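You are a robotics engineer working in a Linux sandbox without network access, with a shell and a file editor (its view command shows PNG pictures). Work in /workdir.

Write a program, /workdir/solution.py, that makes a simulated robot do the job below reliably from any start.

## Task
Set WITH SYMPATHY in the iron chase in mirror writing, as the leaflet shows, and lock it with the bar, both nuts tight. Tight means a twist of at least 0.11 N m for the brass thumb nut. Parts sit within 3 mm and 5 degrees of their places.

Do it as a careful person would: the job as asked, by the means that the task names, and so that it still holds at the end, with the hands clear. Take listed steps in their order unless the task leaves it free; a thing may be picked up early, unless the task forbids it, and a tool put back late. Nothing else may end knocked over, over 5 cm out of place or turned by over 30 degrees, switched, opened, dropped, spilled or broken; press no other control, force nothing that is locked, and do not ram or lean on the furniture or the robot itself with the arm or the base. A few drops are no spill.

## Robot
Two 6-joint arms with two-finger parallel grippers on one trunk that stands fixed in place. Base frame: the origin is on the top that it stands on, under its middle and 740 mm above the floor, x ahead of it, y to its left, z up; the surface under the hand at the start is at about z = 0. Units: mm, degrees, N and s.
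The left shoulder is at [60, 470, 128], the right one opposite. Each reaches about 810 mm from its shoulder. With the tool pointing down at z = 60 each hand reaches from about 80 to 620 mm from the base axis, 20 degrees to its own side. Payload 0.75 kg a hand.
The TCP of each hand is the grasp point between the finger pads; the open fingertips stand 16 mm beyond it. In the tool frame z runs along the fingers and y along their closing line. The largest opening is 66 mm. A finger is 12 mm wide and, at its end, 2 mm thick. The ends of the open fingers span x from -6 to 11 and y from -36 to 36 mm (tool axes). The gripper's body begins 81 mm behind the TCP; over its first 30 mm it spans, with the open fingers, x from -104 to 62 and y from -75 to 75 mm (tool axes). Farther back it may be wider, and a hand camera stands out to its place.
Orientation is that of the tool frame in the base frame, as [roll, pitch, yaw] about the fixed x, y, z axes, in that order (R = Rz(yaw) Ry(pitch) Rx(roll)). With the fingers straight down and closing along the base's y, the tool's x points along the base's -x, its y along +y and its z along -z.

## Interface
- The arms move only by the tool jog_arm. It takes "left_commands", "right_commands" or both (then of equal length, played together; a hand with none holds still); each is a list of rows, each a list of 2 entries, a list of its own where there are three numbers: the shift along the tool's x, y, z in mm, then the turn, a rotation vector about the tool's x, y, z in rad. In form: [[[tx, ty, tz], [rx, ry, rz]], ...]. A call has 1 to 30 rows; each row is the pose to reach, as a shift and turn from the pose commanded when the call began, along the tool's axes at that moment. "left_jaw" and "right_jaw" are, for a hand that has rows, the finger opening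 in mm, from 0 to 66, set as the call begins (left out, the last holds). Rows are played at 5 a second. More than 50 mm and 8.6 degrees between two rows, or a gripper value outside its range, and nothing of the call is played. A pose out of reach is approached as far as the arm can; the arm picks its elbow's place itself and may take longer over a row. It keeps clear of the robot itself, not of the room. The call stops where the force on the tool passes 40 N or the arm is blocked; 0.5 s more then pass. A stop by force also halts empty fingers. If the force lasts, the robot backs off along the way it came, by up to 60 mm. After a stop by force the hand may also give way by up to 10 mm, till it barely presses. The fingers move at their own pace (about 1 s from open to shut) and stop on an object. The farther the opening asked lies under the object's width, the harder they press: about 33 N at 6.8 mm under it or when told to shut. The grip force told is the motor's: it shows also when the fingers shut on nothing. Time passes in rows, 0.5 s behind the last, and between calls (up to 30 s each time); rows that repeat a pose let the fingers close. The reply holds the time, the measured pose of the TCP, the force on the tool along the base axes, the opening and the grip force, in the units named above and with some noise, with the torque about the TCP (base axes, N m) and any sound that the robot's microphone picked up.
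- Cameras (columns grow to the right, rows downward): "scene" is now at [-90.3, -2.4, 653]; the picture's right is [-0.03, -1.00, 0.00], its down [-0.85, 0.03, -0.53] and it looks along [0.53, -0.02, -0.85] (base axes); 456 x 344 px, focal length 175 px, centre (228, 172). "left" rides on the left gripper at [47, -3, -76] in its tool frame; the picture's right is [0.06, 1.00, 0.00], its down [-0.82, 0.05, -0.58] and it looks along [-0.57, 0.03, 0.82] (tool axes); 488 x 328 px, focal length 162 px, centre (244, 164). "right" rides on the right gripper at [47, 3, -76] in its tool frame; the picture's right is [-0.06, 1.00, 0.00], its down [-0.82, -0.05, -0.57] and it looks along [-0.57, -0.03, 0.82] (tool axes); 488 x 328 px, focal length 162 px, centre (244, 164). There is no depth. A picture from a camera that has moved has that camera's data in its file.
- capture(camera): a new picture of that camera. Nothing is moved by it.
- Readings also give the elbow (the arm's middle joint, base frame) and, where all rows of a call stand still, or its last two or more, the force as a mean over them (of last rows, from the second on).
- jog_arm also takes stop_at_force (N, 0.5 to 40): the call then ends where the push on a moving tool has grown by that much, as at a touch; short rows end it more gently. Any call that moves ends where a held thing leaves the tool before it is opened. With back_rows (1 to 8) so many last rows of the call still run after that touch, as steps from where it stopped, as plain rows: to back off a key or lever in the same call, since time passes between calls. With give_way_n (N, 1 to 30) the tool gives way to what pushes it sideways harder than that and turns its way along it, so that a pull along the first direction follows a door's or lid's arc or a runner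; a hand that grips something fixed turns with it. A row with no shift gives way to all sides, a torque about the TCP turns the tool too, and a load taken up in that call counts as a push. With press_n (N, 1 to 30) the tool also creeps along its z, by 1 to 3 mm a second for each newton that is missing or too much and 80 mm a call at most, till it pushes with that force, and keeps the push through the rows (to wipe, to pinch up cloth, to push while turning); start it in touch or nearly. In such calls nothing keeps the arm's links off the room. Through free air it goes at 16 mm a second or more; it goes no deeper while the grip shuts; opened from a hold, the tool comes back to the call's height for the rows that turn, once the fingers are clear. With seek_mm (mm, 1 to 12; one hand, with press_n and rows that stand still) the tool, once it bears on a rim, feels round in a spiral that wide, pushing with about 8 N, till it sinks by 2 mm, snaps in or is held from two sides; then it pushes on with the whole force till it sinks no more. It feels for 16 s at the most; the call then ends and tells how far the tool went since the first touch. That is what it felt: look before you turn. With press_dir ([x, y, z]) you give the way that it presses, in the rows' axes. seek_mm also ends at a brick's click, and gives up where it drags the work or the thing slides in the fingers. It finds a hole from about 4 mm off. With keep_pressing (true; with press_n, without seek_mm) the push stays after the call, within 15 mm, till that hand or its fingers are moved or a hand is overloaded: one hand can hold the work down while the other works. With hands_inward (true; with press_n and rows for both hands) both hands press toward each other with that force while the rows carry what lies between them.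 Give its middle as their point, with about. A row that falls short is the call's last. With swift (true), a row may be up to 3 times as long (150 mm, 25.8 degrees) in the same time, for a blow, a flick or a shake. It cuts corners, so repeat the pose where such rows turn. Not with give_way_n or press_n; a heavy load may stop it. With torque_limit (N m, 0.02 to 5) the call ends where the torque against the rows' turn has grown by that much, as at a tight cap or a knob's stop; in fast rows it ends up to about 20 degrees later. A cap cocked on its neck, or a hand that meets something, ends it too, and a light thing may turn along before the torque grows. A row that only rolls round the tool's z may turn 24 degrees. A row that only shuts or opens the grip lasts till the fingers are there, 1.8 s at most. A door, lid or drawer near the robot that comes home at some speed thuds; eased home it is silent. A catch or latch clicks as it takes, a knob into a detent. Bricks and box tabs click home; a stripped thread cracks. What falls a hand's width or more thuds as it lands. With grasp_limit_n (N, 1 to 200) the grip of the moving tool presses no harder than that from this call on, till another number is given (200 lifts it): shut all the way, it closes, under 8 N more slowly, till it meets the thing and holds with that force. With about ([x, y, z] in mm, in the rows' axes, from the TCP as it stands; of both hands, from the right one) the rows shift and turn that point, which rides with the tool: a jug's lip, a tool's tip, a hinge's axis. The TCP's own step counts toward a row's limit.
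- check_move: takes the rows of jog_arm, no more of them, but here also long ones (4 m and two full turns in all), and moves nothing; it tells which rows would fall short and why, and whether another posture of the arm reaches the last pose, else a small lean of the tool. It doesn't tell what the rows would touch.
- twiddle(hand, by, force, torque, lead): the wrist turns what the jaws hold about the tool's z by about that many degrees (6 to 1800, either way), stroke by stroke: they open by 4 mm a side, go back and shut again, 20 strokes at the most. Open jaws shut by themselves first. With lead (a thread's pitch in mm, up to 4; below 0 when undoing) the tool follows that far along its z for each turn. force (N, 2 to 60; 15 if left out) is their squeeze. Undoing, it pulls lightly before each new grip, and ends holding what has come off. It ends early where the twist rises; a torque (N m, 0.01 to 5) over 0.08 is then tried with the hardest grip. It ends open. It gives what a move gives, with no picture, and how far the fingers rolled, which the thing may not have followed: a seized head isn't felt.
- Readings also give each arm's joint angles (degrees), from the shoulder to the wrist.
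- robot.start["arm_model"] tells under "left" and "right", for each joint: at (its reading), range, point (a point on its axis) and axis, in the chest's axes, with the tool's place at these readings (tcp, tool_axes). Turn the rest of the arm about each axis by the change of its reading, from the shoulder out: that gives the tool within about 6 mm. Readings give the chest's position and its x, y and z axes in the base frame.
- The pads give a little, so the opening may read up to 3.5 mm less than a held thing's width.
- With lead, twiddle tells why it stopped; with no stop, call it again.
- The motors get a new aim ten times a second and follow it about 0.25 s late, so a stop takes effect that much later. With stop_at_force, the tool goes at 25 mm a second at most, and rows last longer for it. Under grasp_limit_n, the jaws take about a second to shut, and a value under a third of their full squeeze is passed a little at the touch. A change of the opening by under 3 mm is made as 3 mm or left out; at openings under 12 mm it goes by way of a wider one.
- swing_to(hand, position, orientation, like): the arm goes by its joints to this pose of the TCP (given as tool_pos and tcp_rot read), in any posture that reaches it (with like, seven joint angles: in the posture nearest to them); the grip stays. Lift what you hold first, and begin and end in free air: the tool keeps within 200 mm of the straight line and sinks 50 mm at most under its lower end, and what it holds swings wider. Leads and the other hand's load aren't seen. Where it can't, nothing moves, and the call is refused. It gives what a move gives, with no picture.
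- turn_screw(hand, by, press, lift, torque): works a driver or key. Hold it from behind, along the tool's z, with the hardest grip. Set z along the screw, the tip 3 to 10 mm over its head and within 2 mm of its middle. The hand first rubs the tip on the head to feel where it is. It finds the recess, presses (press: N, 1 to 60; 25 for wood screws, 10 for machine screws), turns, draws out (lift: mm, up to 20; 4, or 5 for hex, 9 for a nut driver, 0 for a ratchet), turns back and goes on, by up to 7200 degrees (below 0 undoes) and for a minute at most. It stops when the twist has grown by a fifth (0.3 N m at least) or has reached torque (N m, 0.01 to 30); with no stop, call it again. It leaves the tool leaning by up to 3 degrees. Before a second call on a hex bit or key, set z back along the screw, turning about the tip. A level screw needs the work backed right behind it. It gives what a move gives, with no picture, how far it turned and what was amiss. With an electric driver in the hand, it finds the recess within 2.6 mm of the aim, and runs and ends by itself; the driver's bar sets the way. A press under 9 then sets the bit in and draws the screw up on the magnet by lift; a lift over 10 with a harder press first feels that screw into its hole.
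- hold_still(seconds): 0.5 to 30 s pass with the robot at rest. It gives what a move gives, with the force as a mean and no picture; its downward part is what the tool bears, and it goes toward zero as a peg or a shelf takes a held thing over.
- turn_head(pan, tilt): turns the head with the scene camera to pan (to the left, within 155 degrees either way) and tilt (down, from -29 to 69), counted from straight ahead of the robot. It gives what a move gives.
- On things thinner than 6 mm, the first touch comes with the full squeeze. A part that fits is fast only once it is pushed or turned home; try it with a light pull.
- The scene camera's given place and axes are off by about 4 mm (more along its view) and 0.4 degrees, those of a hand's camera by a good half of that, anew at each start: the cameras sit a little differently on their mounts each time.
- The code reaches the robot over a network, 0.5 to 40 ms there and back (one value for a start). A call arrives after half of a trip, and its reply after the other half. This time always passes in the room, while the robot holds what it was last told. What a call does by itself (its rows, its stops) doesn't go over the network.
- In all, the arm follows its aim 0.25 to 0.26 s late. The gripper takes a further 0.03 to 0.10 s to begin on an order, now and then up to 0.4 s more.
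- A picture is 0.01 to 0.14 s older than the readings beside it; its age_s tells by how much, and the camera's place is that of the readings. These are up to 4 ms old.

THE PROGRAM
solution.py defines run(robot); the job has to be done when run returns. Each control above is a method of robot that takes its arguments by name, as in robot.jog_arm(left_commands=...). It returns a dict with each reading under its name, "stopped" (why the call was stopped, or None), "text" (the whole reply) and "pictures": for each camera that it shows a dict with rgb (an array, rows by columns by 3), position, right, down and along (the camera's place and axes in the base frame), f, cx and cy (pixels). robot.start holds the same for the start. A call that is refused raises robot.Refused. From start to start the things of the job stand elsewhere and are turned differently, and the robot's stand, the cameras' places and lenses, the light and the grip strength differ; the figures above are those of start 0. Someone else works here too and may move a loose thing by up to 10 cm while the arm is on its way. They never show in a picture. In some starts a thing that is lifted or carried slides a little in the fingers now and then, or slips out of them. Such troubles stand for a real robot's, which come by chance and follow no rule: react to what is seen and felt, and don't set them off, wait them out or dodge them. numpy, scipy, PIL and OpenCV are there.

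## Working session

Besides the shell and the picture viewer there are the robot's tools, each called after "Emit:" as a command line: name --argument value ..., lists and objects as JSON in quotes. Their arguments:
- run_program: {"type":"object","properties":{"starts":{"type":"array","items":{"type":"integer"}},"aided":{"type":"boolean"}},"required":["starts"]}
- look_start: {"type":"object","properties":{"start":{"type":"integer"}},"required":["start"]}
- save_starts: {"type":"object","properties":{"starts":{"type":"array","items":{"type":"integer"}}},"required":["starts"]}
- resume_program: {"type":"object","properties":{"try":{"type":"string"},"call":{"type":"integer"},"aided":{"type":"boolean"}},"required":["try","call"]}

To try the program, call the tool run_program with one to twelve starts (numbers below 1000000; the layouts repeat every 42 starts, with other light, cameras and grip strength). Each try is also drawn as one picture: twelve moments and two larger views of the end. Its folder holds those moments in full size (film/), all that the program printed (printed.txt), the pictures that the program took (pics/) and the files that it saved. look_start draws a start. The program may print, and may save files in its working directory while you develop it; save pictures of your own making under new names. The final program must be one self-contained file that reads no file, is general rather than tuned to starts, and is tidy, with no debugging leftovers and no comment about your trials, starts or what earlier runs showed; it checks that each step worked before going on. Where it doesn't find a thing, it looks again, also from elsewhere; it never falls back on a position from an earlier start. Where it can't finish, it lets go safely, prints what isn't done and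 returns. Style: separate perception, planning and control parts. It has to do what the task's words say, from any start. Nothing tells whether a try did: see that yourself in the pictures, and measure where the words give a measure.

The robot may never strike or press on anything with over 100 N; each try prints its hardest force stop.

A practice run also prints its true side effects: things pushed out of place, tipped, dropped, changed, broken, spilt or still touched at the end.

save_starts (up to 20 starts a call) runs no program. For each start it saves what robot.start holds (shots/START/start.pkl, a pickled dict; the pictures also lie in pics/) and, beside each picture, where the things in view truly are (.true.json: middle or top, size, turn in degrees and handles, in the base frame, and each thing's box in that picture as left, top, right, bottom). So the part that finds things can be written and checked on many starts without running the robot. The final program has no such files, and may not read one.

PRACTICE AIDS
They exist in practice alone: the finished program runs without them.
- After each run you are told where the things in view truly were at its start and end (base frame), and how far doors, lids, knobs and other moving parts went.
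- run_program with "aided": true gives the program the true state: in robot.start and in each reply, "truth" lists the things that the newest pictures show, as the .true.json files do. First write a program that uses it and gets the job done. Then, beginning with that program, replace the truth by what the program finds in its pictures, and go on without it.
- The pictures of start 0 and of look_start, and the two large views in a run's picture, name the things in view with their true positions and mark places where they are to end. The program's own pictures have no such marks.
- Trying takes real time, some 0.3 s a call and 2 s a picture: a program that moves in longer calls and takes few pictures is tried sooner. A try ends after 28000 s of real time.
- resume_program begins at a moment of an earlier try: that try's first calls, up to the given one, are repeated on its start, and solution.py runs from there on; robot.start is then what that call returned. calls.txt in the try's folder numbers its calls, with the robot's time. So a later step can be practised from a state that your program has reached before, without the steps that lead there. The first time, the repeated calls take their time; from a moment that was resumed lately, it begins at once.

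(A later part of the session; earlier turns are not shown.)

```bash
cd /workdir; cat src/60*
```

```text
SAFE_HEIGHT = 60.0
PUSH_OPENING, NUT_OPENING = 56, 35
NEVER = np.inf
STANCES = [np.eye(3)] + [turned(angle) for turned in (ry, rx) for angle in (np.pi / 2, -np.pi / 2)] + [rx(np.pi)]
NUT_HOLD = pose(ry(np.pi), (3.3, 0, NUT_HALF[2] - 15 + TIP[2]))
Pick = collections.namedtuple('Pick', 'cost arm grasp opening')
Move = collections.namedtuple('Move', 'cost part pick target rest')


class Grasp(collections.namedtuple('Grasp', 'hold width cost roll', defaults=[0.0])):
    """The tool's pose on a part. Fingers that come in rolled aside turn the part to themselves as they shut."""

    @property
    def entry(self):
        return self.hold @ pose(rx(self.roll), TIP) @ shift(*-TIP) if self.roll else self.hold


def grasp_at(tip, closing, approach, width, cost):
    return Grasp(pose(np.c_[np.cross(closing, approach), closing, approach], tip) @ shift(*-TIP), width, cost)


def shallow_grasps(shape, axis, top, depth, pitches):
    """Grasps from above whose fingertips reach just so deep, as the chase's walls allow no more."""
    return [grasp_at((top - depth + 5 * abs(np.sin(pitch))) * UP, sign * np.eye(3)[axis],
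                     turn(pitch * np.eye(3)[axis]) @ -UP, 2 * shape.half[axis], (pitch / (25 * DEG)) ** 2)
            for pitch in np.array(pitches) * DEG for sign in (-1, 1)]


def slid(grasps, distances):
    return [Grasp(shift(y=distance) @ grasp.hold, grasp.width, grasp.cost + abs(distance) / 20)
            for distance in distances for grasp in grasps]


@functools.lru_cache
def setting_grasps(shape):
    """The grasps in which a part can be put in its place."""
    if shape is NUT:
        return [Grasp(yaw @ NUT_HOLD, 2 * NUT_HALF[0], 0) for yaw in symmetries(NUT)]
    if shape is BAR:
        return shallow_grasps(shape, 0, shape.half[2], 9, (0, -12, 12, -24, 24))
    if shape is STRIP:
        return slid(shallow_grasps(shape, 0, shape.half[2], 6, (0, -12, 12, -24, 24)), (0, -22, 22))
    return shallow_grasps(shape, 1, shape.half[2] - GLYPH_HEIGHT, 6.3, (0, -10, 10, -20, 20, -30, 30))


@functools.lru_cache
def carrying_grasps(shape):
    """Grasps through a part's middle from all round it."""
    if shape is NUT:
        closings, tip = [(rz(yaw)[:, 0], 2 * NUT_HALF[0], 0) for yaw in np.arange(0, 180, 30) * DEG], 3 * UP
    else:
        axes = (0, 2) if shape in (STRIP, BAR) else (0, 1, 2)
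        closings, tip = [(np.eye(3)[axis], 2 * shape.half[axis], axis == 2) for axis in axes], -UP
    grasps = [grasp_at(tip, sign * closing, turn(angle * closing) @ (np.eye(3)[0] if closing[2] else -UP), width, cost)
              for closing, width, cost in closings for sign in (-1, 1) for angle in np.arange(0, 360, 10) * DEG]
    if shape is STRIP:
        return slid([grasp._replace(hold=grasp.hold @ shift(z=-2)) for grasp in grasps], (0, -35, 35, -70, 70))
    return grasps


@functools.lru_cache
def awkward_grasps(shape):
    """Grasps for a part that is hemmed in: nearer to its outside, off its middle or with the hand leaning away."""
    grasps = []
    for hold, width, cost, _ in carrying_grasps(shape):
        spare = max((shape.half / (np.abs(hold[:3, 2]) + 1e-6)).min() - 6, 0)
        grasps += [Grasp(hold @ shift(aside, 0, -back * spare), width, cost + 2 * back + abs(roll + aside) / 5, roll * DEG)
                   for back in (0, 1) for aside, roll in ((0, 0), (-4, 0), (4, 0), (0, -10), (0, 10), (0, -18), (0, 18))]
    return grasps


def release_room(shape):
    """How much wider than a part the fingers open to let go of it."""
    return 5 if shape in (STRIP, BAR) else 11


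def backed_off(tools, height=SAFE_HEIGHT + 18):
    """The poses from which the tool comes in along its fingers, and from which its camera sees the goal."""
    tips = tools[..., 2, 3] + tools[..., 2, :3] @ TIP
    result = np.array(tools)
    result[..., :3, 3] -= tools[..., :3, 2] * 48
    result[..., 2, 3] += np.maximum(height - tips + 48 * tools[..., 2, 2], 0)
    return result


class Planner:
    """Chooses grasps, resting places, ways and viewpoints that the arms reach and that touch nothing."""

    def __init__(self, bench, arms, base):
        self.bench, self.arms, self.base = bench, arms, base
        self.failures = []
        self.fixtures = [MAT_SOLID, LEAFLET_SOLID, (base @ shift(z=300), np.array([50, 50, 300]))]
        self.fixtures += [(shift(47, y, MAT_TOP + 4), np.array([3.5, 3.5, 4])) for y in (-152, 152)]
        for arm in arms:
            foot = base @ shift(*arm.chain.shoulder[:2])
            self.fixtures += [(foot @ pose(rz(yaw * DEG)), np.array([101, 42, 16])) for yaw in (0, 45, 90, 135)]
            self.fixtures += [(foot @ pose(rz(yaw * DEG)), np.array([58, 45, 160])) for yaw in (0, 60, 120)]

    def obstacles(self, *but):
        return self.fixtures + [solid for part in self.bench.parts if part not in but for solid in part.solids()]

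    def strain(self, arm, tools):
        """What it costs an arm to work at these poses; infinite where it can't."""
        joints = arm.solve(tools)
        slack = np.minimum(arm.chain.slack(joints), arm.chain.slack(arm.solve(backed_off(tools))))
        tilt = np.arccos(np.clip(-tools[..., 2, 2], -1, 1))
        wrist = tools[..., :2, 3] - 130 * tools[..., :2, 2]
        crowding = sum(np.exp((160 - np.linalg.norm(wrist - column[:2, 3], axis=-1)) / 30)
                       for column in (self.base, arm.calibration.shoulder))
        cost = 3 * np.exp(-np.maximum(slack, 0) / (7 * DEG)) + (tilt / (30 * DEG)) ** 2 + np.minimum(crowding, 5)
        cost = cost + (np.maximum(65 * DEG - np.nan_to_num(joints[..., 2]), 0) / (25 * DEG)) ** 2
        for failed_arm, failed in self.failures:
            if failed_arm is arm:
                apart = np.linalg.norm((tools - failed)[..., :3, :] * (40, 40, 40, 1), axis=(-2, -1))
                cost = cost + 3 * np.exp(-(apart / 25) ** 2)
        return np.where((slack > 2 * DEG) & (tilt < 52 * DEG), cost, NEVER)

    def _arc(self, arm, start, end, points):
        """Postures from one to another, lifted where the hand or its load would sink on the way."""
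        postures = np.linspace(start, end, 2 + int(np.abs(end - start)[:5].max() / (6 * DEG) + abs(end - start)[5] / (20 * DEG)))
        tools = np.array([arm.tool_at(joints) for joints in postures])
        lowest = (tools[:, 2, :3] @ points[:, :3].T).min(1) + tools[:, 2, 3]
        tools[1:-1, 2, 3] += np.maximum(min(SAFE_HEIGHT + 15, max(lowest[0], lowest[-1], SAFE_HEIGHT)) - lowest[1:-1], 0)
        return list(arm.solve(tools[1:]))

    def route(self, arm, start, goal, load=None, carried=None, before=(), after=(), room=4.0):
        """A free way from a posture to a tool pose, or None; the robot is asked about the whole trip."""
        points = hand_points(66) if load is None else np.vstack([hand_points(50), load])
        solids, end = self.obstacles(carried), arm.solve(goal)
        ends = [arm.tool_at(start), goal]
        raised = [shift(z=max(150 - tool[2, 3], 0)) @ tool for tool in ends]
        central = [shift(x=np.clip(-10 - tool[0, 3], -110, 130)) @ tool for tool in raised]
        for vias in ([], raised, central, central[:1], central[1:]):
            stops = [start] + [arm.solve(tool) for tool in vias] + [end]
            if arm.chain.slack(np.array(stops[1:])).min() <= 0:
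                continue
            path = [joints for a, b in zip(stops, stops[1:]) for joints in self._arc(arm, a, b, points)]
            if (arm.chain.slack(np.array(path)).min() > -4 * DEG
                    and all(clearance(arm.tool_at(joints), points, solids) > room for joints in path[:-1])
                    and arm.permits([*before, *path, *after])):
                return path
        return None

    def _pick(self, part, arm, grasp, cost):
        """The pick with the widest opening that leaves the fingers room, or None."""
        tool, solids = part.frame @ grasp.entry, self.obstacles(part)
        shut = clearance(tool, hand_points(round(grasp.width)), solids)
        for spare in (14, 9, 6) if shut > 1 else ():
            room = min(shut, clearance(tool, hand_points(round(grasp.width + spare)), solids))
            if room > (1 if spare == 6 else min(shut - 0.5, 2.5)):
                return Pick(cost + 3 * np.exp(-room / 1.5) + (14 - spare) / 10, arm, grasp, round(grasp.width + spare))
        return None

    def _picks(self, part, grasps, extra=None):
        tools, picks = part.frame @ np.array([grasp.entry for grasp in grasps]), []
        for arm in self.arms:
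            costs = self.strain(arm, tools) + [grasp.cost for grasp in grasps] + (extra[arm] if extra else 0)
            picks += [self._pick(part, arm, grasps[index], costs[index]) for index in np.nonzero(costs < NEVER)[0]]
        return sorted(filter(None, picks), key=lambda pick: pick.cost)

    def _workable(self, move):
        arm, hold = move.pick.arm, move.pick.grasp.hold
        take, leave = move.part.frame @ move.pick.grasp.entry, move.target @ hold
        above, load = arm.solve(backed_off(take)), load_points(move.part.shape, inverse(hold))
        there = self.route(arm, arm.joints, backed_off(take), after=[arm.solve(take)])
        return there is not None and self.route(arm, above, shift(z=55) @ leave, load, move.part, there,
                                                [arm.solve(leave)]) is not None

    def _setting_costs(self, shape, goals):
        """For each arm and setting grasp, the cheapest of the goals and its cost."""
        grasps = setting_grasps(shape)
        tools = np.array(goals)[:, None] @ np.array([grasp.hold for grasp in grasps])
        free = np.array([[clearance(tool, hand_points(40), self.fixtures) > 2 for tool in row] for row in tools])
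        costs = {arm: np.where(free, self.strain(arm, tools), NEVER) for arm in self.arms}
        return grasps, {arm: cost.min(0) for arm, cost in costs.items()}, {arm: cost.argmin(0) for arm, cost in costs.items()}

    def direct(self, part, goals):
        """A move that takes a part straight to one of its goals, or None."""
        grasps, costs, best = self._setting_costs(part.shape, goals)
        for pick in self._picks(part, grasps, costs)[:8]:
            index = next(index for index, grasp in enumerate(grasps) if grasp is pick.grasp)
            move = Move(pick.cost, part, pick, goals[best[pick.arm][index]], None)
            if self._workable(move):
                return move
        return None

    def _free_spots(self, part):
        """Places on the mat with room round them, and a cost for how crowded each is."""
        spots = lattice(np.arange(-115.0, 116, 23), np.arange(-375.0, 376, 25), [MAT_TOP + 6])
        room = (MAT_HALF + 25 - np.abs(spots[:, :2])).min(1)
        for frame, half in self.obstacles(part)[1:]:
            room = np.minimum(room, np.linalg.norm(np.maximum(np.abs(apply(inverse(frame), spots)) - half, 0), axis=1))
        return spots[room > 26] * (1, 1, 0), 4 * np.exp((26 - room[room > 26]) / 14)

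    @staticmethod
    def _releases(shape, pick, stance):
        """The ways to hold a part on or nearly on a face so that it settles there, each with a cost."""
        closing, approach = pick.grasp.hold[:3, 1:3].T
        if abs(stance[2] @ closing) < 0.1:
            footing = 7 if shape is NUT else np.abs(np.cross(stance[2], closing)) @ shape.half
            steadiness = max(np.arctan2(footing, np.abs(stance[2]) @ shape.half) / DEG - 15, 0) * (footing < 30)
            tilts = [tilt * closing for tilt in (0, -10, 10, -20, 20) if abs(tilt) <= steadiness]
        else:
            tilts = [np.array([0, tilt, 0]) for tilt in {BAR: (-45, 45), STRIP: (-40, 40)}.get(shape, ())]
        for tilt in tilts:
            rotation = stance @ turn(tilt * DEG)
            foot = -np.sign(rotation[2].round(3)) * shape.half
            release = pose(rotation, stance @ foot * (1, 1, 0) - rotation @ foot)
            if shape is NUT and stance[2, 2] > 0.9:
                release[2, 3] -= 5.8 * np.sin(lean(release))
            if rotation[2] @ approach < -np.cos((51 if shape is STRIP else 46) * DEG):
                yield tilt @ tilt / 14 ** 2, release

    def _restings(self, part, picks, goals=None):
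        """Moves that lay a part down elsewhere, the best first: upright, and where it can then be set."""
        spots, crowding = self._free_spots(part)
        yaws = np.arange(0, 360, 30) * DEG
        places = np.array([pose(rz(yaw), spot + MAT_TOP * UP) for spot in spots for yaw in yaws])
        ways = np.linalg.norm(places[:, :3, 3] - part.centre, axis=1)
        worth = np.repeat(crowding, len(yaws)) + ways / 400 + 2 * (ways < 30)
        if goals:
            grasps, costs, _ = self._setting_costs(part.shape, goals)
            tools = places[:, None] @ shift(z=part.shape.half[2]) @ np.array([grasp.hold for grasp in grasps])
            onward = [self.strain(arm, tools) + costs[arm] + [grasp.cost for grasp in grasps] for arm in self.arms]
            worth += np.minimum(np.min(onward, (0, 2)), 15)
            worth += np.linalg.norm(places[:, :3, 3] - goals[0][:3, 3], axis=1) / 400
        solids, load = self.obstacles(part), load_points(part.shape, np.eye(4))

        def has_room(move):
            hand = hand_points(round(move.pick.grasp.width + release_room(part.shape) - 1))
            return (clearance(move.target @ move.pick.grasp.hold, hand, solids) > 1.5
                    and clearance(shift(z=3) @ move.target, load, solids[1:]) > 8)

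        for stance in STANCES[:1] if part.shape in (STRIP, BAR) else STANCES:
            moves, rest = [], pose(stance, np.abs(stance[2]) @ part.shape.half * UP)
            for pick in picks:
                for cost, release in self._releases(part.shape, pick, stance):
                    total = pick.cost + cost + worth + self.strain(pick.arm, places @ release @ pick.grasp.hold)
                    moves += [Move(total[index], part, pick, places[index] @ release, places[index] @ rest)
                              for index in np.argsort(total)[:12 + 400 // len(picks)] if total[index] < NEVER]
            yield from itertools.islice(filter(has_room, sorted(moves, key=lambda move: move.cost)[:600]), 12)

    def relay(self, part, goals=None):
        """A move that takes a part to a better place on the mat, or None."""
        for grasps in (carrying_grasps, awkward_grasps):
            picks = self._picks(part, grasps(part.shape))[:120]
            move = next(filter(self._workable, self._restings(part, picks, goals)), None) if picks else None
            if move:
                return move
        return None

    def unload(self, arm):
        """A move that lays down what a hand holds, or None."""
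        hold, load = inverse(arm.held), load_points(arm.load.shape, arm.held)
        moves = self._restings(arm.load, [Pick(0, arm, Grasp(hold, arm.opening + 1, 0), 0)])
        return next((move for move in moves
                     if self.route(arm, arm.joints, shift(z=55) @ move.target @ hold, load, arm.load)), None)

    def make_room(self, part):
        """A move that takes away a loose neighbour of a part that can't be gripped."""
        points = load_points(part.shape, np.eye(4))
        gaps = {other: clearance(shift(z=50) @ part.frame, points, [(shift(z=50) @ frame, half) for frame, half in other.solids()])
                for other in self.bench.loose if other is not part}
        near = sorted((other for other in gaps if gaps[other] < 20), key=gaps.get)
        return next(filter(None, map(self.relay, near[:3])), None)

    def next_move(self, parts, goals):
        """The next move toward having one of the parts at a goal: straight there, by way of the mat, or of a neighbour."""
        for plan in (lambda part: self.direct(part, goals), lambda part: self.relay(part, goals), self.make_room):
            moves = list(filter(None, map(plan, parts)))
            if moves:
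                return min(moves, key=lambda move: move.cost)
        return None

    def push(self, slot):
        """The arm and the tool pose at which open fingers just touch a strip that lies in its place."""
        tools, tips = [], hand_points(PUSH_OPENING)[:, :3]
        for tilt in np.array([-10, 0, 10, 20]) * DEG:
            tool = pose(tool_down(0, tilt), (0, 0, 6 - STRIP_HALF[2])) @ shift(*-TIP)
            low = apply(tool, tips)[apply(tool, tips)[:, 2] < STRIP_HALF[2] + 1]
            tools.append(self.bench.chase.frame @ slot.frame @ shift(-low[:, 0].max() - STRIP_HALF[0] - ROUNDING) @ tool)
        return self.easiest(tools)

    def easiest(self, tools):
        """The arm and the one of these tool poses that suit each other best."""
        choices = [(cost + arm.parked + np.abs(arm.solve(tool) - arm.joints)[5] / 3, arm, tool)
                   for arm in self.arms for cost, tool in zip(self.strain(arm, np.array(tools)), tools) if cost < NEVER]
        return min(choices, key=lambda choice: choice[0])[1:] if choices else None

    def viewpoints(self, points, normals, count, heights, tilts, pitch, seen=(), arms=None):
        """Picks arms and tool poses whose pictures together show these bits of surface best."""
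        reach = 1.3 * max(heights)
        axes = [np.arange(low - reach, high + reach, pitch) for low, high in zip(points.min(0)[:2], points.max(0)[:2])]
        places = lattice(*axes, heights)
        places = places[(places[:, 0] > -300) & (places[:, 0] < 140)]
        rotations = [tool_down(yaw, tilt) for yaw in np.arange(0, 360, 30) * DEG for tilt in np.array(tilts) * DEG]
        tools = np.tile(np.array([pose(rotation) for rotation in rotations]), (len(places), 1, 1))
        tools[:, :3, 3] = np.repeat(places, len(rotations), axis=0)
        arms = arms or self.arms
        strains = np.array([self.strain(arm, tools) + 0.5 * arm.parked for arm in arms])
        usable = np.nonzero(strains.min(0) < 6)[0]
        usable = RANDOM.permutation(usable)[:int(1.2e6 / len(points))]
        tools, strain, takers = tools[usable], strains.min(0)[usable], strains.argmin(0)[usable]

        def shown(cameras):
            sight = np.float32(points)[None] - np.float32(cameras[:, None, :3, 3])
            distance = np.linalg.norm(sight, axis=-1)
            x, y, z = np.moveaxis(sight @ np.float32(cameras[:, :3, :3]), -1, 0)
            free = (np.abs(x) < 1.3 * z) & (np.abs(y) < 0.9 * z) & ((y < -0.3 * z) | (np.abs(x) < 0.22 * z + 0.25 * np.maximum(y, 0)))
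            facing = np.maximum(-(sight * np.float32(normals)).sum(-1) / distance, 0)
            return free * (facing * 150 / np.maximum(distance, 130)) ** 2

        showing = shown(tools @ np.array([arm.calibration.mount for arm in arms])[takers])
        need = np.exp(-1.5 * shown(np.array([view.frame for view in seen])).sum(0)) if seen else np.ones(len(points))
        showing, chosen, solids = 1 - np.exp(-1.5 * showing), [], self.obstacles()
        for _ in range(count):
            merit = showing @ np.float32(need) * np.exp(-strain / 12)
            for index in np.argsort(-merit)[:40]:
                arm, strain[index] = arms[takers[index]], NEVER
                if clearance(tools[index], hand_points(66), solids) > 12 and self.route(arm, arm.joints, tools[index]):
                    chosen.append((arm, tools[index]))
                    need = need * (1 - showing[index])
                    break
        return chosen
```

```bash
cd /workdir; cat src/50* src/70*; cat tmp/e5.py; cat dev/state.py
```

```text
# ======================================================================================================
# Planning
# ======================================================================================================

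class Chain:
    """An arm's nominal kinematics: waist, shoulder, elbow, forearm roll, wrist pitch and wrist roll."""

    WAIST_ROOM = np.array([-76.5, 65]) * DEG

    def __init__(self, model, chest):
        points = np.array(model['point']) + chest
        tool = pose(np.array(model['tool_axes']).T, np.array(model['tcp']) + chest)
        self.shoulder = points[1]
        self.lengths = np.linalg.norm(np.diff([points[1], points[3], points[5], tool[:3, 3]], axis=0), axis=1)
        self.start = pose(Rotation.from_matrix(tool[:3, :3]).as_matrix(), tool[:3, 3])
        self.limits = np.delete(model['range'], 2, axis=0).T * DEG
        self.limits[:, 1:3] += (self.solve(self.start) - np.delete(model['at'], 2) * DEG)[1:3]
        self.limits[:, 0] = np.sort(np.sign(self.shoulder[1]) * self.WAIST_ROOM)

    def links(self, joints):
        """The tool's pose, and each joint's axis and pivot."""
        waist = rz(joints[0])
        upper = waist @ ry(joints[1])
        fore = upper @ ry(joints[2])
        wrist = fore @ rz(joints[3]) @ ry(joints[4])
        elbow = self.shoulder + self.lengths[0] * upper[:, 2]
        centre = elbow + self.lengths[1] * fore[:, 2]
        return (pose(wrist @ rz(joints[5]), centre + self.lengths[2] * wrist[:, 2]),
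                np.array([UP, waist[:, 1], waist[:, 1], fore[:, 2], wrist[:, 1], wrist[:, 2]]),
                np.array([self.shoulder, self.shoulder, elbow, centre, centre, centre]))

    def forward(self, joints):
        return self.links(joints)[0]

    def solve(self, tools):
        """The postures for one or many tool poses; not a number where a pose is out of reach."""
        upper, fore, hand = self.lengths
        x, y, z = np.moveaxis(tools[..., :3, 3] - hand * tools[..., :3, 2] - self.shoulder, -1, 0)
        bend = (x * x + y * y + z * z - upper ** 2 - fore ** 2) / (2 * upper * fore)
        waist, elbow = np.arctan2(y, x), np.arccos(np.where(np.abs(bend) > 1, np.nan, bend))
        shoulder = np.arctan2(np.hypot(x, y), z) - np.arctan2(fore * np.sin(elbow), upper + fore * bend)
        first, second, third = np.moveaxis(tools[..., :3, :3], -2, 0)
        for_waist, for_pitch = waist[..., None], (shoulder + elbow)[..., None]
        ahead = np.cos(for_waist) * first + np.sin(for_waist) * second
        aside = np.cos(for_waist) * second - np.sin(for_waist) * first
        under = np.cos(for_pitch) * ahead - np.sin(for_pitch) * third
        along = np.sin(for_pitch) * ahead + np.cos(for_pitch) * third
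        return np.stack([waist, shoulder, elbow, np.arctan2(aside[..., 2], under[..., 2]),
                         np.arccos(np.clip(along[..., 2], -1, 1)), np.arctan2(along[..., 1], -along[..., 0])], -1)

    def slack(self, joints):
        """How far postures are from the joints' limits, a stretched elbow and a straight wrist."""
        low = np.maximum(self.limits[0], np.array([-120, -180, 12, -100, 12, -180]) * DEG)
        high = np.minimum(self.limits[1], np.array([120, 180, 180, 100, 180, 180]) * DEG)
        return np.nan_to_num(np.minimum(joints - low, high - joints).min(-1), nan=-np.pi)


# ======================================================================================================
# Control
# ======================================================================================================

LEVERS = np.array([25.0, 25.0, 55.0])
DIP = 3 * DEG
# A strip looks square, but its sides are 13 and 14 mm apart. A grip that reads less than this is across the 13.
STRIP_NARROW = 12.35


class Trouble(Exception):
    """A step didn't go as planned."""


class Arm:
    """Moves one arm to true poses, allowing for its calibration and its joints' sag and friction."""

    def __init__(self, robot, name, base):
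        self.robot, self.name = robot, name
        start, picture = robot.start, robot.start['pictures'][name]
        self.chain = Chain(start['arm_model'][name], start['chest position'])
        self.joints, self.opening = self.chain.solve(self.chain.start), start[name + '_opening']
        self.calibration = Calibration(self.chain, base, inverse(self.chain.start) @ reported_pose(picture),
                                       (picture['f'], picture['cx'], picture['cy']), self.joints)
        self.aim = self.joints.copy()
        self.bias = np.zeros(6)
        self.anchor = np.eye(4)
        self.reply = start
        self.in_step = self.parked = False
        self.load = self.held = None

    def tool_at(self, joints):
        return self.anchor @ self.calibration.tool(joints)

    def tool(self):
        return self.tool_at(self.joints)

    def solve(self, tool):
        return self.calibration.joints(inverse(self.anchor) @ tool)

    def _read(self, reply):
        rotation = Rotation.from_euler('xyz', reply[self.name + '_tcp_rot'], degrees=True).as_matrix()
        joints = self.chain.solve(pose(rotation, reply[self.name + '_tool_pos']))
        self.joints = self.joints if np.isnan(joints).any() else joints
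        self.opening, self.reply = reply[self.name + '_opening'], reply

    def _lag(self, joints, direction):
        """Where the joints come to rest, counted from their aim, after moving in these directions."""
        load = np.sin(joints[1])
        sag = np.array([0, 0.6 + 0.65 * load, 0.52, 0, -0.04, 0])
        friction = np.array([0.13, 0.44 + 0.47 * load, 0.38, 0.13, 0.19, 0.18])
        return (sag - direction * friction) * DEG + self.bias

    def resume_aim(self):
        """After a stop the commanded pose isn't known; this sets it anew where the arm stands."""
        aim = self.joints - self._lag(self.joints, 0)
        frame = self.chain.forward(aim)
        angles = Rotation.from_matrix(frame[:3, :3]).as_euler('xyz', degrees=True)
        try:
            self._read(self.robot.swing_to(hand=self.name, position=frame[:3, 3].tolist(), orientation=angles.tolist(),
                                           like=self.reply[self.name + '_joint angles']))
            self.aim, self.in_step = aim, True
        except self.robot.Refused:
            pass

    def _rows(self, aims):
        """The rows for these aims; their turns run on past half a circle."""
        origin, rows, last = inverse(self.chain.forward(self.aim)), [], np.zeros(3)
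        for aim in aims:
            step = origin @ self.chain.forward(aim)
            vector = turn_vector(step[:3, :3])
            last = min(vector, vector - 2 * np.pi * unit(vector), key=lambda choice: np.linalg.norm(choice - last))
            rows.append([step[:3, 3].tolist(), last.tolist()])
        return {self.name + '_commands': rows}

    def permits(self, path):
        """Asks the robot whether the hand stays well clear of its own arm on a path that folds that arm."""
        path = np.array(path)
        if (path[:, 2] + 0.35 * path[:, 4]).max() < 138 * DEG:
            return True
        some = path[np.unique(np.linspace(0, len(path) - 1, 29).round().astype(int))] + np.array([0, 0, 1.2, 0, 0, 0]) * DEG
        try:
            return "the robot's body" not in self.robot.check_move(**self._rows(some))['text']
        except self.robot.Refused:
            return True

    def play(self, aims, **options):
        """Plays a list of joint aims as rows."""
        for first in range(0, len(aims), 30):
            batch = aims[first:first + 30]
            try:
                self._read(self.robot.jog_arm(**self._rows(batch), **options))
            except self.robot.Refused as refusal:
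                raise Trouble(f'a move of the {self.name} arm was refused: {refusal}')
            self.aim = batch[-1]
            if self.reply['stopped'] or 'out of reach' in self.reply['text']:
                self.aim, self.in_step = self.joints, False
                raise Trouble(f"the {self.name} arm was stopped: {self.reply['stopped'] or 'out of reach'}")

    def follow(self, path, step=70.0, free=True, rest=0, **options):
        """Goes through the postures of a path, at most step mm a row, starting and ending gently."""
        if self.chain.slack(np.array(path)).min() < -6 * DEG:
            raise Trouble(f'the {self.name} arm cannot reach that far')
        corners = [self.joints] + list(path)
        dense = np.vstack([np.linspace(a, b, 10, endpoint=False) for a, b in zip(corners, corners[1:])] + [corners[-1]])
        frames = [self.chain.forward(joints) for joints in dense]
        gaps = np.array([difference(b, a) for a, b in zip(frames, frames[1:])])
        lengths = np.maximum(np.linalg.norm(gaps[:, :3], axis=1), 230 * np.linalg.norm(gaps[:, 3:], axis=1))
        along = np.r_[0, np.cumsum(lengths + 1e-6)]
        count = int(np.ceil(along[-1] / step + 0.8))
        speeds = np.minimum(1, np.minimum(np.arange(1, count + 1) * 0.6, np.arange(count, 0, -1) * 0.4))
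        marks = np.cumsum(speeds) / speeds.sum() * along[-1]
        postures = np.array([np.interp(marks, along, column) for column in dense.T]).T
        direction, aims = np.zeros(6), []
        for before, after in zip([self.joints] + list(postures), postures):
            direction = np.clip(direction + (after - before) / (0.08 * DEG), -1, 1)
            aims.append(after - self._lag(after, direction))
        self.play(aims + aims[-1:] * rest, swift=step > 22, **options)
        if free:
            moved = np.abs(direction) > 0.9
            self.bias += 0.3 * moved * np.clip(self.joints - postures[-1], -0.5 * DEG, 0.5 * DEG)

    def line(self, target):
        """The postures along the straight way from the tool's pose to a target."""
        start = self.tool()
        gap = difference(target, start)
        count = 1 + int(max(np.linalg.norm(gap[:3]) / 15, np.linalg.norm(gap[3:]) / (8 * DEG)))
        return [self.solve(nudged(start, gap * i / count)) for i in range(1, count + 1)]

    def reach(self, target, step=20.0, **options):
        self.follow(self.line(target), step, **options)

    def creep(self, target, step=5.0):
        """A slow straight move that may end in touch with something."""
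        self.reach(target, step, free=False, stop_at_force=22)

    def miss(self, target, give=0.0, joints=None):
        """How far the tool is from a pose; heights within give count as right."""
        gap = difference(target, self.tool_at(self.joints if joints is None else joints))
        return max(np.hypot(np.linalg.norm(gap[:2]), max(abs(gap[2]) - give, 0)), np.linalg.norm(gap[3:] * LEVERS))

    def _correction(self, target, tolerance, give):
        """A posture near enough to a pose, if it can be by moving the wrist alone, whose joints are the finest."""
        tool, weights = self.tool(), np.r_[1, 1, 1 / (1 + give / tolerance), LEVERS]
        slopes = np.array([difference(self.tool_at(self.joints + step), tool) * weights for step in np.eye(6) * 1e-4]) / 1e-4
        for coarse in ([], [0], [2], [1], [0, 2], [0, 1], [0, 1, 2]):
            goal, used = self.joints.copy(), coarse + [3, 4, 5]
            goal[used] += np.linalg.lstsq(slopes[used].T, difference(target, tool) * weights, rcond=None)[0]
            if self.miss(target, 0.8 * give, goal) < 0.7 * tolerance:
                break
        return goal

    def settle(self, target, tolerance, give=0.5, tries=6):
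        """Closes in on a near pose: joints that are well off are made to slip, the others to creep."""
        for _ in range(tries):
            if self.miss(target, give) < tolerance:
                break
            goal = self._correction(target, tolerance, give)
            push = np.clip((goal - self.joints) / (0.1 * DEG), -1, 1)
            kick, rest = goal - self._lag(goal, push), goal - self._lag(goal, 0)
            before = self.joints  #dev
            self.play([(self.aim + kick) / 2, kick, kick, (kick + rest) / 2, rest, rest])
            self.bias += 0.3 * (np.abs(push) == 1) * np.clip(self.joints - goal, -0.3 * DEG, 0.3 * DEG)
            rep(self, f'      settle {(goal - before) / DEG} {(self.joints - before) / DEG}', target)  #dev
        return self.miss(target, give)

    def set_jaw(self, width):
        """Moves the fingers while the joints are aimed so that they neither press nor slip."""
        if not self.in_step:
            self.resume_aim()
        rest = self.joints - self._lag(self.joints, 0)
        self.play([(self.aim + rest) / 2, rest])
        self.play([rest] * 2, **{self.name + '_jaw': float(np.clip(width, 0, 66))})

    def roll_range(self):
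        """How far the wrist can roll each way where it stands."""
        ends = []
        for limit in (-165 * DEG, 165 * DEG):
            paths = [np.linspace(self.joints, np.r_[self.joints[:5], angle], 20)
                     for angle in np.linspace(limit, self.joints[5], 10)]
            ends.append(next(filter(self.permits, paths), paths[-1])[-1, 5])
        return ends

    def twist(self):
        """The torque on the wrist's roll in N m, from how far that joint trails its aim, less its friction."""
        return 0.145 * ((self.aim[5] - self.joints[5]) / DEG - 0.4)

    def look(self):
        """Takes a hand picture; where the mat places it, that also corrects the tool's pose nearby."""
        picture = self.robot.capture(camera=self.name)['pictures'][self.name]
        view = self.calibration.locate(picture, self.opening, self.load is None)
        self.joints = view.joints
        self.anchor = view.frame @ inverse(self.calibration.tool(view.joints) @ self.calibration.mount)
        if self.load:
            self.load.frame = self.tool() @ self.held
        self.robot.note('view', hand=self.name, frame=view.frame, lens=view.lens, located=view.located, kind=KIND[0], mount=self.calibration.mount, opening=self.opening)  #dev
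        return view
import sys,time,collections; sys.path.insert(0,'/workdir/dev')
from state import *
L=load(rundir(35,145),False)
C=[(k,r) for n,k,r in L if n.endswith('check_move')]
print(len(C), collections.Counter([(r['text'] if isinstance(r,dict) else str(r))[:400].translate({ord(c):None for c in '0123456789'}) for k,r in C]).most_common(4))
sc,st=state(35,145,k=2); P=sc.planner
W=[p for p in sc.bench.parts if p.shape.name=='W'][0]; print(sol.desc(W))
print([sol.desc(p) for p in sc.bench.parts if np.linalg.norm(p.centre-W.centre)<120])
print('shoulder',sc.arms[0].calibration.shoulder[:3,3])
for gs in (sol.setting_grasps,sol.carrying_grasps,sol.awkward_grasps):
    picks=P._picks(W,gs(W.shape)); print(gs.__name__,len(picks))
    for p in picks[:8]:
        t=W.frame@p.grasp.entry; j=p.arm.solve(t)/DEG; j2=p.arm.solve(sol.backed_off(t))/DEG
        print('  ',p.arm.name,round(p.cost,1),'tilt',round(sol.lean(t@pose(ry(np.pi)))/DEG),j.round(0),round(j[2]+.35*j[4]),j2.round(0),round(j2[2]+.35*j2[4]))
# state(run,start,t=None): Scout+Setter of the current code in the state that a run had at its last fill() before clock t
import sys,os,pickle,importlib.util; sys.path.insert(0,'/workdir/dev')
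from replay import *
def snap(st):
    sc=st.scout
    return dict(clock=max(a.reply['clock'] for a in sc.arms), base=sc.planner.base,
      parts=[dict(name=p.shape.name,frame=p.frame.copy(),match=p.match,flat=p.flat,set=p.set,sure=p.sure,studies=p.studies) for p in sc.bench.parts],
      filled=[sc.bench.parts.index(p) if p in sc.bench.parts else None for p in st.filled],
      arms=[dict(values=a.calibration.values.copy(),joints=a.joints.copy(),aim=a.aim.copy(),anchor=a.anchor.copy(),parked=a.parked) for a in sc.arms],
      failures=[(a.name,f) for a,f in sc.planner.failures])
def states(run,start):
    d=rundir(run,start); S=[k['state'] for n,k,r in load(d,False) if n=='note:state']
    if S: return S
    f=f'/workdir/tmp/st_{run}_{start}.pkl'
    if not os.path.exists(f):
        sp=importlib.util.spec_from_file_location('old',d+'/solution.py'); m=importlib.util.module_from_spec(sp); sp.loader.exec_module(m)
        m.Logged=lambda r:r; fill=m.Setter.fill
        def f2(s,i): S.append(snap(s)); return fill(s,i)
        m.Setter.fill=f2
        try: m.run(Replay(d))
        except Exception as e: print('replay end',repr(e))
        pickle.dump(S,open(f,'wb'))
    return pickle.load(open(f,'rb'))
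class Fake:
    class Refused(Exception): pass
    def __init__(s,start): s.start=start; s.checks=0
    def check_move(s,**k): s.checks+=1; return {'text':'ok'}
    def note(s,*a,**k): pass
SH={s.name:s for s in [*sol.BLOCKS.values(),sol.STRIP,sol.BAR,sol.NUT,sol.CHASE]}
def state(run,start,t=1e9,k=None):
    S=states(run,start); s=S[k] if k is not None else [x for x in S if x['clock']<=t][-1]
    sc=sol.Scout(Fake(load(rundir(run,start))[0][2]))
    for q in s['parts']:
        p=sol.Part(SH[q['name']],q['frame']); p.__dict__.update({a:b for a,b in q.items() if a not in('name','frame')}); sc.bench.parts.append(p)
    for a,q in zip(sc.arms,s['arms']):
        a.calibration.values=q['values']; a.calibration._unpack(); a.joints,a.aim,a.anchor,a.parked=q['joints'],q['aim'],q['anchor'],q['parked']
    sc.planner.failures=[(sc.arms[n=='right'],f) for n,f in s['failures']]
    st=sol.Setter(sc); st.filled=[None if i is None else sc.bench.parts[i] for i in s['filled']]
    return sc,st
```

```bash
cd /workdir; sed -n 1,370p src/80*
```

```text
class Scout:
    """Moves the hands about and keeps the bench's parts up to date from their pictures."""

    NEAR = np.array([[-225.0, -480.0], [205.0, 480.0]])
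    WIDE = np.array([[-325.0, -560.0], [295.0, 560.0]])

    def __init__(self, robot):
        base = inverse(self._find_mat(robot))
        self.bench = Bench()
        self.arms = [Arm(robot, name, base) for name in ('left', 'right')]
        self.planner = Planner(self.bench, self.arms, base)

    @staticmethod
    def _find_mat(robot):
        mat = find_mat(robot.start['pictures']['scene'])
        for pan, tilt in itertools.product((0, 25, -25), (58, 45)):
            if mat is None:
                robot.turn_head(pan=pan, tilt=tilt)
                mat = find_mat(robot.capture(camera='scene')['pictures']['scene'])
        if mat is None:
            raise Trouble('the mat was not found')
        return mat

    def _go(self, arm, goal, **options):
        if not arm.in_step:
            arm.resume_aim()
        if np.linalg.norm(goal[:3, 3] - arm.tool()[:3, 3]) > 150:
            arm.anchor = np.eye(4)
        load = load_points(arm.load.shape, arm.held) if arm.load else None
        path = (self.planner.route(arm, arm.joints, goal, load, arm.load)
                or self.planner.route(arm, arm.joints, goal, load, arm.load, room=0.1))
        if path is None:
            raise Trouble(f'no free way for the {arm.name} arm')
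        arm.parked = False
        arm.follow(path, 50 if arm.load else 70, rest=1, **options)

    def park(self, arm):
        if not arm.parked:
            self._go(arm, arm.calibration.shoulder @ pose(tool_down(0), (250, 0, 90)))
            arm.parked = True

    def travel(self, arm, goal, jaw=None):
        """Takes a hand to a pose through free air, with the other arm out of the way."""
        for other in self.arms:
            if other is not arm:
                self.park(other)
        self._go(arm, goal, **({} if jaw is None else {arm.name + '_jaw': jaw}))

    def back_off(self, arm):
        """Draws a hand out of the parts: an empty one along its fingers, a loaded one straight up."""
        if not arm.in_step:
            arm.resume_aim()
        tool = arm.tool()
        if arm.load:
            rise = SAFE_HEIGHT - 12 - apply(tool @ arm.held, arm.load.shape.corners)[:, 2].min()
            if rise > 0:
                arm.reach(shift(z=min(rise, 15)) @ tool, 8, free=False)
                path = [joints for joints in arm.line(shift(z=rise) @ tool) if arm.chain.slack(joints) > 0]
                arm.follow(path + [arm.solve(backed_off(tool))], 20, free=False)
        elif apply(tool, TIP)[2] < SAFE_HEIGHT:
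            arm.reach(tool @ shift(z=-12), 7)
            arm.reach(backed_off(tool), rest=1)

    def observe(self, stations):
        """The views from these arms and tool poses."""
        views = []
        for arm in sorted(self.arms, key=lambda arm: arm.parked):
            goals = [tool for taker, tool in stations if taker is arm]
            while goals:
                goals.sort(key=lambda tool: -np.abs((arm.solve(tool) - arm.joints) * (3, 3, 3, 1, 1, 0.8)).max())
                try:
                    self.travel(arm, goals.pop(), 66)
                    views.append(arm.look())
                    say('  view', arm.name, arm.tool()[:3, 3], views[-1].located, len(arm.calibration.sightings), difference(arm.tool(), arm.calibration.tool(arm.joints)) * DD)  #dev
                except Trouble as trouble:
                    say('  view failed', trouble)  #dev
                    self.back_off(arm)
        return views

    def calibrate(self):
        """Lets each arm learn its errors from the mat, starting at a corner, where no grid line can be mistaken."""
        views = []
        for arm, side in zip(self.arms, (1, -1)):
            for x, y, yaw, tilt in ((-20, 310, 45, 0), (30, 400, -60, -12), (-60, 330, -20, 12), (60, 270, 80, 0)):
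                choices = [pose(tool_down(side * (yaw + more) * DEG, tilt * DEG), (x, side * y, 135)) for more in (0, -30, 30, -60)]
                views += self.observe([(arm, tool) for tool in choices if self.planner.strain(arm, tool) < NEVER][:1])
        return views

    def survey(self, low, high, views=()):
        """Looks over the table between two corners, forgets the loose parts that are gone and adds new ones."""
        low, high = np.maximum(low, self.WIDE[0]), np.minimum(high, self.WIDE[1])
        points = lattice(*[np.linspace(a, b, int((b - a) / 35) + 2) for a, b in zip(low, high)], [20.0])
        count = 3 + int(np.prod(high - low) / 26000)
        stations = self.planner.viewpoints(points, UP, count, (120,), (-15, 0, 15, 30), 25 + count * 1.5, views)
        views = list(views) + self.observe(stations)
        if len(views) > count:
            views = [arm.calibration.locate(view.picture, view.opening, False)
                     for arm in self.arms for view in views if view.calibration is arm.calibration]
        for view in views_of(views, self.bench.chase.corners, 2) if self.bench.of(CHASE) else ():
            if np.linalg.norm(view.frame[:3, 3] - self.bench.chase.centre) < 240:
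                self.check_chase(view)
        for part in self.bench.loose:
            if (part.centre[:2] > low).all() and (part.centre[:2] < high).all():
                chosen = views_of(views, part.corners, 7)
                if not chosen or self.bench.fit(part, chosen).match < 0.5:
                    self.bench.parts.remove(part)
        self.bench.discover(views, low, high)
        for part in [part for part in self.bench.parts if not part.sure and not part.studies]:
            self.study(part)
        say('bench', *['\n    ' + desc(part) for part in self.bench.parts])  #dev

    def take_stock(self):
        """Calibrates the arms and finds the parts; it looks again while the chase is missing."""
        views = self.calibrate()
        for _ in range(3):
            self.survey(*self.NEAR, views)
            if self.bench.of(CHASE):
                return
            views = []
        raise Trouble('the chase was not found')

    def study(self, part):
        """Looks at a part from several sides and reads it anew; drops it from the bench if nothing is there."""
        faces = np.vstack([np.eye(3), -np.eye(3)])
        normals = faces @ part.frame[:3, :3].T
        shown = normals[:, 2] > -0.5
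        points = apply(part.frame, faces * part.shape.half)
        stations = self.planner.viewpoints(points[shown], normals[shown], 3, (80, 110), (-15, 0, 15, 30, 45), 25, part.views)
        views = part.views[-5:] + self.observe(stations)
        say('study', desc(part))  #dev
        self.bench.parts.remove(part)
        found = [self.bench.refit(Part(part.shape, part.frame), views)]
        if part.shape.name in BLOCKS:
            found = [self.bench.best_block(views, found[0].frame, part.shape.half), self.bench.find_block(views, part.centre)]
        else:
            found.append(self.bench.find_other(part.shape, views, part.centre, np.arctan2(-part.frame[0, 1], part.frame[1, 1])))
        best = max(filter(None, found), key=lambda other: other.gain, default=None)
        say('   ->', *[other and desc(other) for other in found])  #dev
        if best and best.match > 0.42 and self.bench.has_room(best):
            best.studies = part.studies + 1
            self.bench.parts.append(best)

    def search(self, shape, place):
        """Looks for a missing part in ever wider circles."""
        say('search', shape.name, place)  #dev
        count = len(self.bench.parts)
        for radius in (45, 135, 1000):
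            radius += shape.half.max() - 15
            self.survey(place[:2] - radius, place[:2] + radius)
            if len(self.bench.parts) > count:
                return

    def lose(self, part, place):
        self.bench.parts.remove(part)
        self.search(part.shape, place)

    def confirm(self, part, view, read):
        """Checks in a close view that a part is still where it was, and that a block is the one it was taken for."""
        moved = self.bench.track(part, view)
        say('    pick', moved, desc(self.bench.last))  #dev
        if moved is None:
            self.lose(part, part.centre)
        if moved is None or moved > 4:
            raise Trouble(f'the {part.shape.name} was not where it had been seen')
        if read and not self.bench.read_again(part):
            raise Trouble(f'the {part.shape.name} had been misread')
        if read and not part.sure and part.studies < 2:
            self.study(part)
            raise Trouble(f'the {part.shape.name} could not be read')

    def find_again(self, part, view, expected):
        """Measures a part that has just been put down or pushed."""
        part.frame = expected
        self.bench.refit(part, [view])
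        say('    rest', desc(part), difference(part.frame, expected) * DD)  #dev
        if part.match < 0.55 or not (part.flat or within(part, self.bench.chase)):
            count = len(self.bench.parts)
            self.study(part)
            if len(self.bench.parts) < count:
                self.search(part.shape, expected[:3, 3])
        elif part.shape.name in BLOCKS and not part.sure:
            self.bench.read_again(part)

    def check_chase(self, view):
        """Measures the chase in a view; False if it isn't where it was."""
        chase, solids = self.bench.chase, self.bench.around(self.bench.chase)
        fits = [fit_edges(Part(CHASE, chase.frame), [view], solids, reaches, (give, give, 1e-3, 1e-5, 1e-5, give / 120))
                for give, reaches in ((0.15, (2, 1.5)), (2, (4, 2.5, 1.5)), (5, (12, 7, 4, 2.5, 1.5)))]
        best = fits[np.argmax([found.gain - doubt for found, doubt in zip(fits, (0, 5, 10))])]
        say('    chase', view.located, fits.index(best), *[f'{f.gain:.0f}' for f in fits], f'm{best.match:.2f}', best.centre[:2], f'{heading(best.frame) / DEG:.2f}')  #dev
        if best.match > 0.4:
            self.bench.move(chase, best.frame)
        return best.match > 0.4

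    def view_chase(self, seen):
        """Adds views of the inside of the chase to those seen; it is searched for if they don't show it."""
        for _ in range(3):
            points = apply(self.bench.chase.frame, lattice((-45, -10, 15, 45), (-75, -25, 25, 75), [15]))
            views = self.observe(self.planner.viewpoints(points, UP, 3, (90, 120), (-15, 0, 15, 30), 30, seen))
            if sum(map(self.check_chase, views)) > len(views) / 2:
                return seen + views
            self.find_chase()
        raise Trouble('the chase was not found again')

    def find_chase(self):
        """Finds the chase after it has been moved, with what is set in it."""
        old = self.bench.chase
        filling = [part for part in self.bench.parts if part.set]
        self.bench.parts = [part for part in self.bench.parts if part not in filling + [old]]
        self.survey(old.centre[:2] - 220, old.centre[:2] + 220)
        new = (self.bench.of(CHASE) or [old])[0]
        self.bench.parts = [part for part in self.bench.parts if not within(part, new)] + filling + [old]
        self.bench.move(old, new.frame)


class Setter:
    """Picks the parts and sets them in the chase."""

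    def __init__(self, scout):
        self.scout, self.bench, self.planner = scout, scout.bench, scout.planner
        self.filled, self.started, self.in_doubt, self.rolls = [None] * len(SLOTS), {}, False, 0

    def offset(self, part, index):
        """A part's shift and turn from its place, in the chase's axes."""
        frame = inverse(self.bench.chase.frame) @ part.frame
        steps = [difference(frame @ turned, SLOTS[index].frame) for turned in symmetries(part.shape)]
        return min(steps, key=lambda step: abs(step[5])) * (1, 1, 1, 1, 1, part.shape is not NUT)

    def strays(self, part, index):
        """The least and the most that a part's corners are off their places, along the chase's axes."""
        step, corners = self.offset(part, index), part.shape.corners @ SLOTS[index].frame[:3, :3].T
        shifts = step[:3] + corners @ turn(step[3:]).T - corners
        return shifts.min(0), shifts.max(0)

    def is_placed(self, part, index):
        """Whether a part lies so near its place that what follows will bring it home."""
        (low, high), (least, most) = self.strays(part, index), {
            NUT: ((-3, -3, -3), (3, 3, 9)), BAR: ((-2.5, -2.5, -4), (2.5, 2.5, 3)),
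            STRIP: ((-40, -9, -5), (5, 9, 5))}.get(part.shape, ((-4, -3, -4), (3, 7, 2.5)))
        return (low > least).all() and (high < most).all()

    def is_packed(self, strip, index):
        return self.is_placed(strip, index) and self.strays(strip, index)[0][0] > -1.2

    def mark_set(self, part, index):
        say('HOME', index, part.shape.name, self.offset(part, index) * DD, 't', max(arm.reply['clock'] for arm in self.scout.arms), f'cpu {time.process_time():.0f}')  #dev
        self.filled[index], part.set = part, True
        self.in_doubt |= index + 1 < len(SLOTS) and SLOTS[index + 1].shape is BAR

    def enclose(self, arm, goal):
        """Brings open fingers round a part."""
        arm.reach(goal @ shift(z=-22))
        arm.settle(goal @ shift(z=-22), 1.2, 3, 3)
        arm.creep(goal)
        rep(arm, '    at', goal)  #dev
        if (inverse(arm.tool()) @ goal)[2, 3] > 6 or arm.settle(goal, 0.9, 1, 5) > 2.5:
            raise Trouble('the fingers did not get round a part')

    def take(self, move):
        """Checks that the part is as expected, grips it and lifts it."""
        part, (_, arm, grasp, opening) = move.part, move.pick
        self.scout.travel(arm, backed_off(part.frame @ grasp.entry), opening)
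        KIND[0] = 'pick'  #dev
        self.scout.confirm(part, arm.look(), move.rest is None and part.shape.name in BLOCKS)
        self.enclose(arm, part.frame @ grasp.entry)
        arm.set_jaw(0)
        rep(arm, '    shut', part.frame @ grasp.entry)  #dev
        if not -4.5 < arm.opening - grasp.width < 1.5 + 12 * abs(grasp.roll):
            arm.set_jaw(opening)
            raise Trouble(f'the grip on the {part.shape.name} failed')
        if part.shape is STRIP and (arm.opening < STRIP_NARROW) != (grasp.width < 13) and self.rolls < 8:
            self.rolls += 1
            part.frame = part.frame @ pose(ry(np.pi / 2))
            arm.set_jaw(opening)
            raise Trouble('the strip lies on another face than it seemed to')
        held = inverse(arm.tool()) @ part.frame
        held = nudged(held, np.r_[0, -held[1, 3], 0, np.cross(held[:3, :3] @ grasp.hold[:3, 1], (0, 1, 0))])
        arm.load, arm.held, part.views = part, held, []
        self.scout.back_off(arm)

    def check_load(self, arm):
        """Measures in a new picture how the part sits in the fingers. Returns the view."""
        KIND[0] = 'held'  #dev
        view, part = arm.look(), arm.load
        tool = arm.tool()
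        tries = [fit_edges(Part(part.shape, part.frame), [view], [], (4, 2.5, 1.5), (1, 0.3, 1.2, 0.01, 0.1, 0.015), tool[:3, :3])]
        for x, z, pitch in lattice((0, -4, 4), (0, 5), (0, -0.25, 0.25)) if tries[0].match < 0.62 else ():
            start = Part(part.shape, tool @ nudged(arm.held, np.array([x, 0, z, 0, pitch * (part.shape.half.max() < 30), 0])))
            tries.append(fit_edges(start, [view], [], (7, 4, 2.5, 1.5), (3, 0.3, 3, 0.01, 0.2, 0.015), tool[:3, :3]))
        best = max(tries, key=lambda found: found.gain + 3 * (found is tries[0]))
        say('    held', f'm{best.match:.2f} n{best.support:.0f}', tries.index(best), difference(inverse(tool) @ best.frame, arm.held) * DD, arm.opening)  #dev
        if best.match < 0.4:
            raise Trouble(f'the {part.shape.name} is not seen in the fingers')
        part.frame, arm.held = best.frame, inverse(tool) @ best.frame
        return view

    def let_go(self, arm, aside=()):
        part = arm.load
        part.frame, part.flat = arm.tool() @ arm.held, False
        arm.load = None
        arm.set_jaw(arm.opening + release_room(part.shape))
        if len(aside):
            arm.reach(shift(*aside) @ arm.tool(), 4, free=False)
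        self.scout.back_off(arm)

    def check_rest(self, arm, part, expected):
        KIND[0] = 'rest'  #dev
        view = arm.look()
        if within(part, self.bench.chase):
            self.scout.check_chase(view)
        self.scout.find_again(part, view, expected)

    def lay_down(self, arm, target, rest):
        """Lays the load on the mat. A long part that is to roll over is stood on its edge and pushed on by a finger."""
        part, rolls = arm.load, arm.load.shape in (STRIP, BAR) and lean(target) > 30 * DEG
        self.scout.travel(arm, shift(z=55) @ target @ inverse(arm.held))
        with contextlib.suppress(Trouble):
            self.check_load(arm)
        goal = shift(z=-4 if rolls else 1) @ target @ inverse(arm.held)
        arm.reach(shift(z=14) @ goal)
        with contextlib.suppress(Trouble):
            arm.creep(goal)
        rep(arm, '    down', goal)  #dev
        if arm.miss(goal) > 10:
            raise Trouble(f'the {part.shape.name} could not be laid down')
        self.let_go(arm, 2 * (rest - target)[:2, 3] if rolls else ())
        self.check_rest(arm, part, rest)

    def _tool(self, arm, target, x, y, z, roll=0.0):
        """The tool's pose that has the load so far from a target, in the chase's axes."""
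        return self.bench.chase.frame @ nudged(target, np.array([x, y, z, roll, 0, 0])) @ inverse(arm.held)

    def _aim(self, arm):
        if not self.scout.check_chase(self.check_load(arm)):
            raise Trouble('the chase is not where it was')

    def _bring(self, arm, target, *offset, limit=6.0):
        """Creeps with the load to an offset from a target, within a limit. Returns the offset that it has got to."""
        goal = self._tool(arm, target, *offset)
        arm.creep(goal, 4)
        rep(arm, '    bring' + str(np.round(offset[:3], 1)), goal)  #dev
        if arm.miss(goal, 3) > limit:
            raise Trouble(f'the {arm.load.shape.name} met something on its way')
        return difference(inverse(self.bench.chase.frame) @ arm.tool() @ arm.held, target)[:3]

    def set_block(self, arm, index, target):
        """Lowers a block beside its place, slides it against the back and its neighbour, and eases off.

        The narrow I would topple under the push along the row, so the next block slides it home."""
        neighbour = index > 0 and SLOTS[index - 1].shape is not STRIP
        gap = max(self.strays(self.filled[index - 1], index - 1)[1][1], 0) if neighbour else 0
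        self.scout.travel(arm, self._tool(arm, target, -4, gap + 4, 45))
        self._aim(arm)
        arm.reach(self._tool(arm, target, -4, gap + 4, 28), 12)
        if SLOTS[index].spare < 10:
            self._close_row(arm, target, gap)
        else:
            self._bring(arm, target, -4, gap + 4, 1.5, limit=3)
            self._bring(arm, target, 1.2, gap + 3, 1.2)
            if arm.load.shape is not BLOCKS['I']:
                y = self._bring(arm, target, 1.2, -2.2, 1.5)[1]
                self._bring(arm, target, 1.2, y + 0.8, 1.5)
        self.let_go(arm)

    def _close_row(self, arm, target, gap):
        """Packs a row with its last block held above the chase's wall, then lowers that along its neighbour."""
        for ease in (-0.6, 0.4, -1.3, 1):
            self._bring(arm, target, -2.5, gap + 3, 16, limit=3.5)
```

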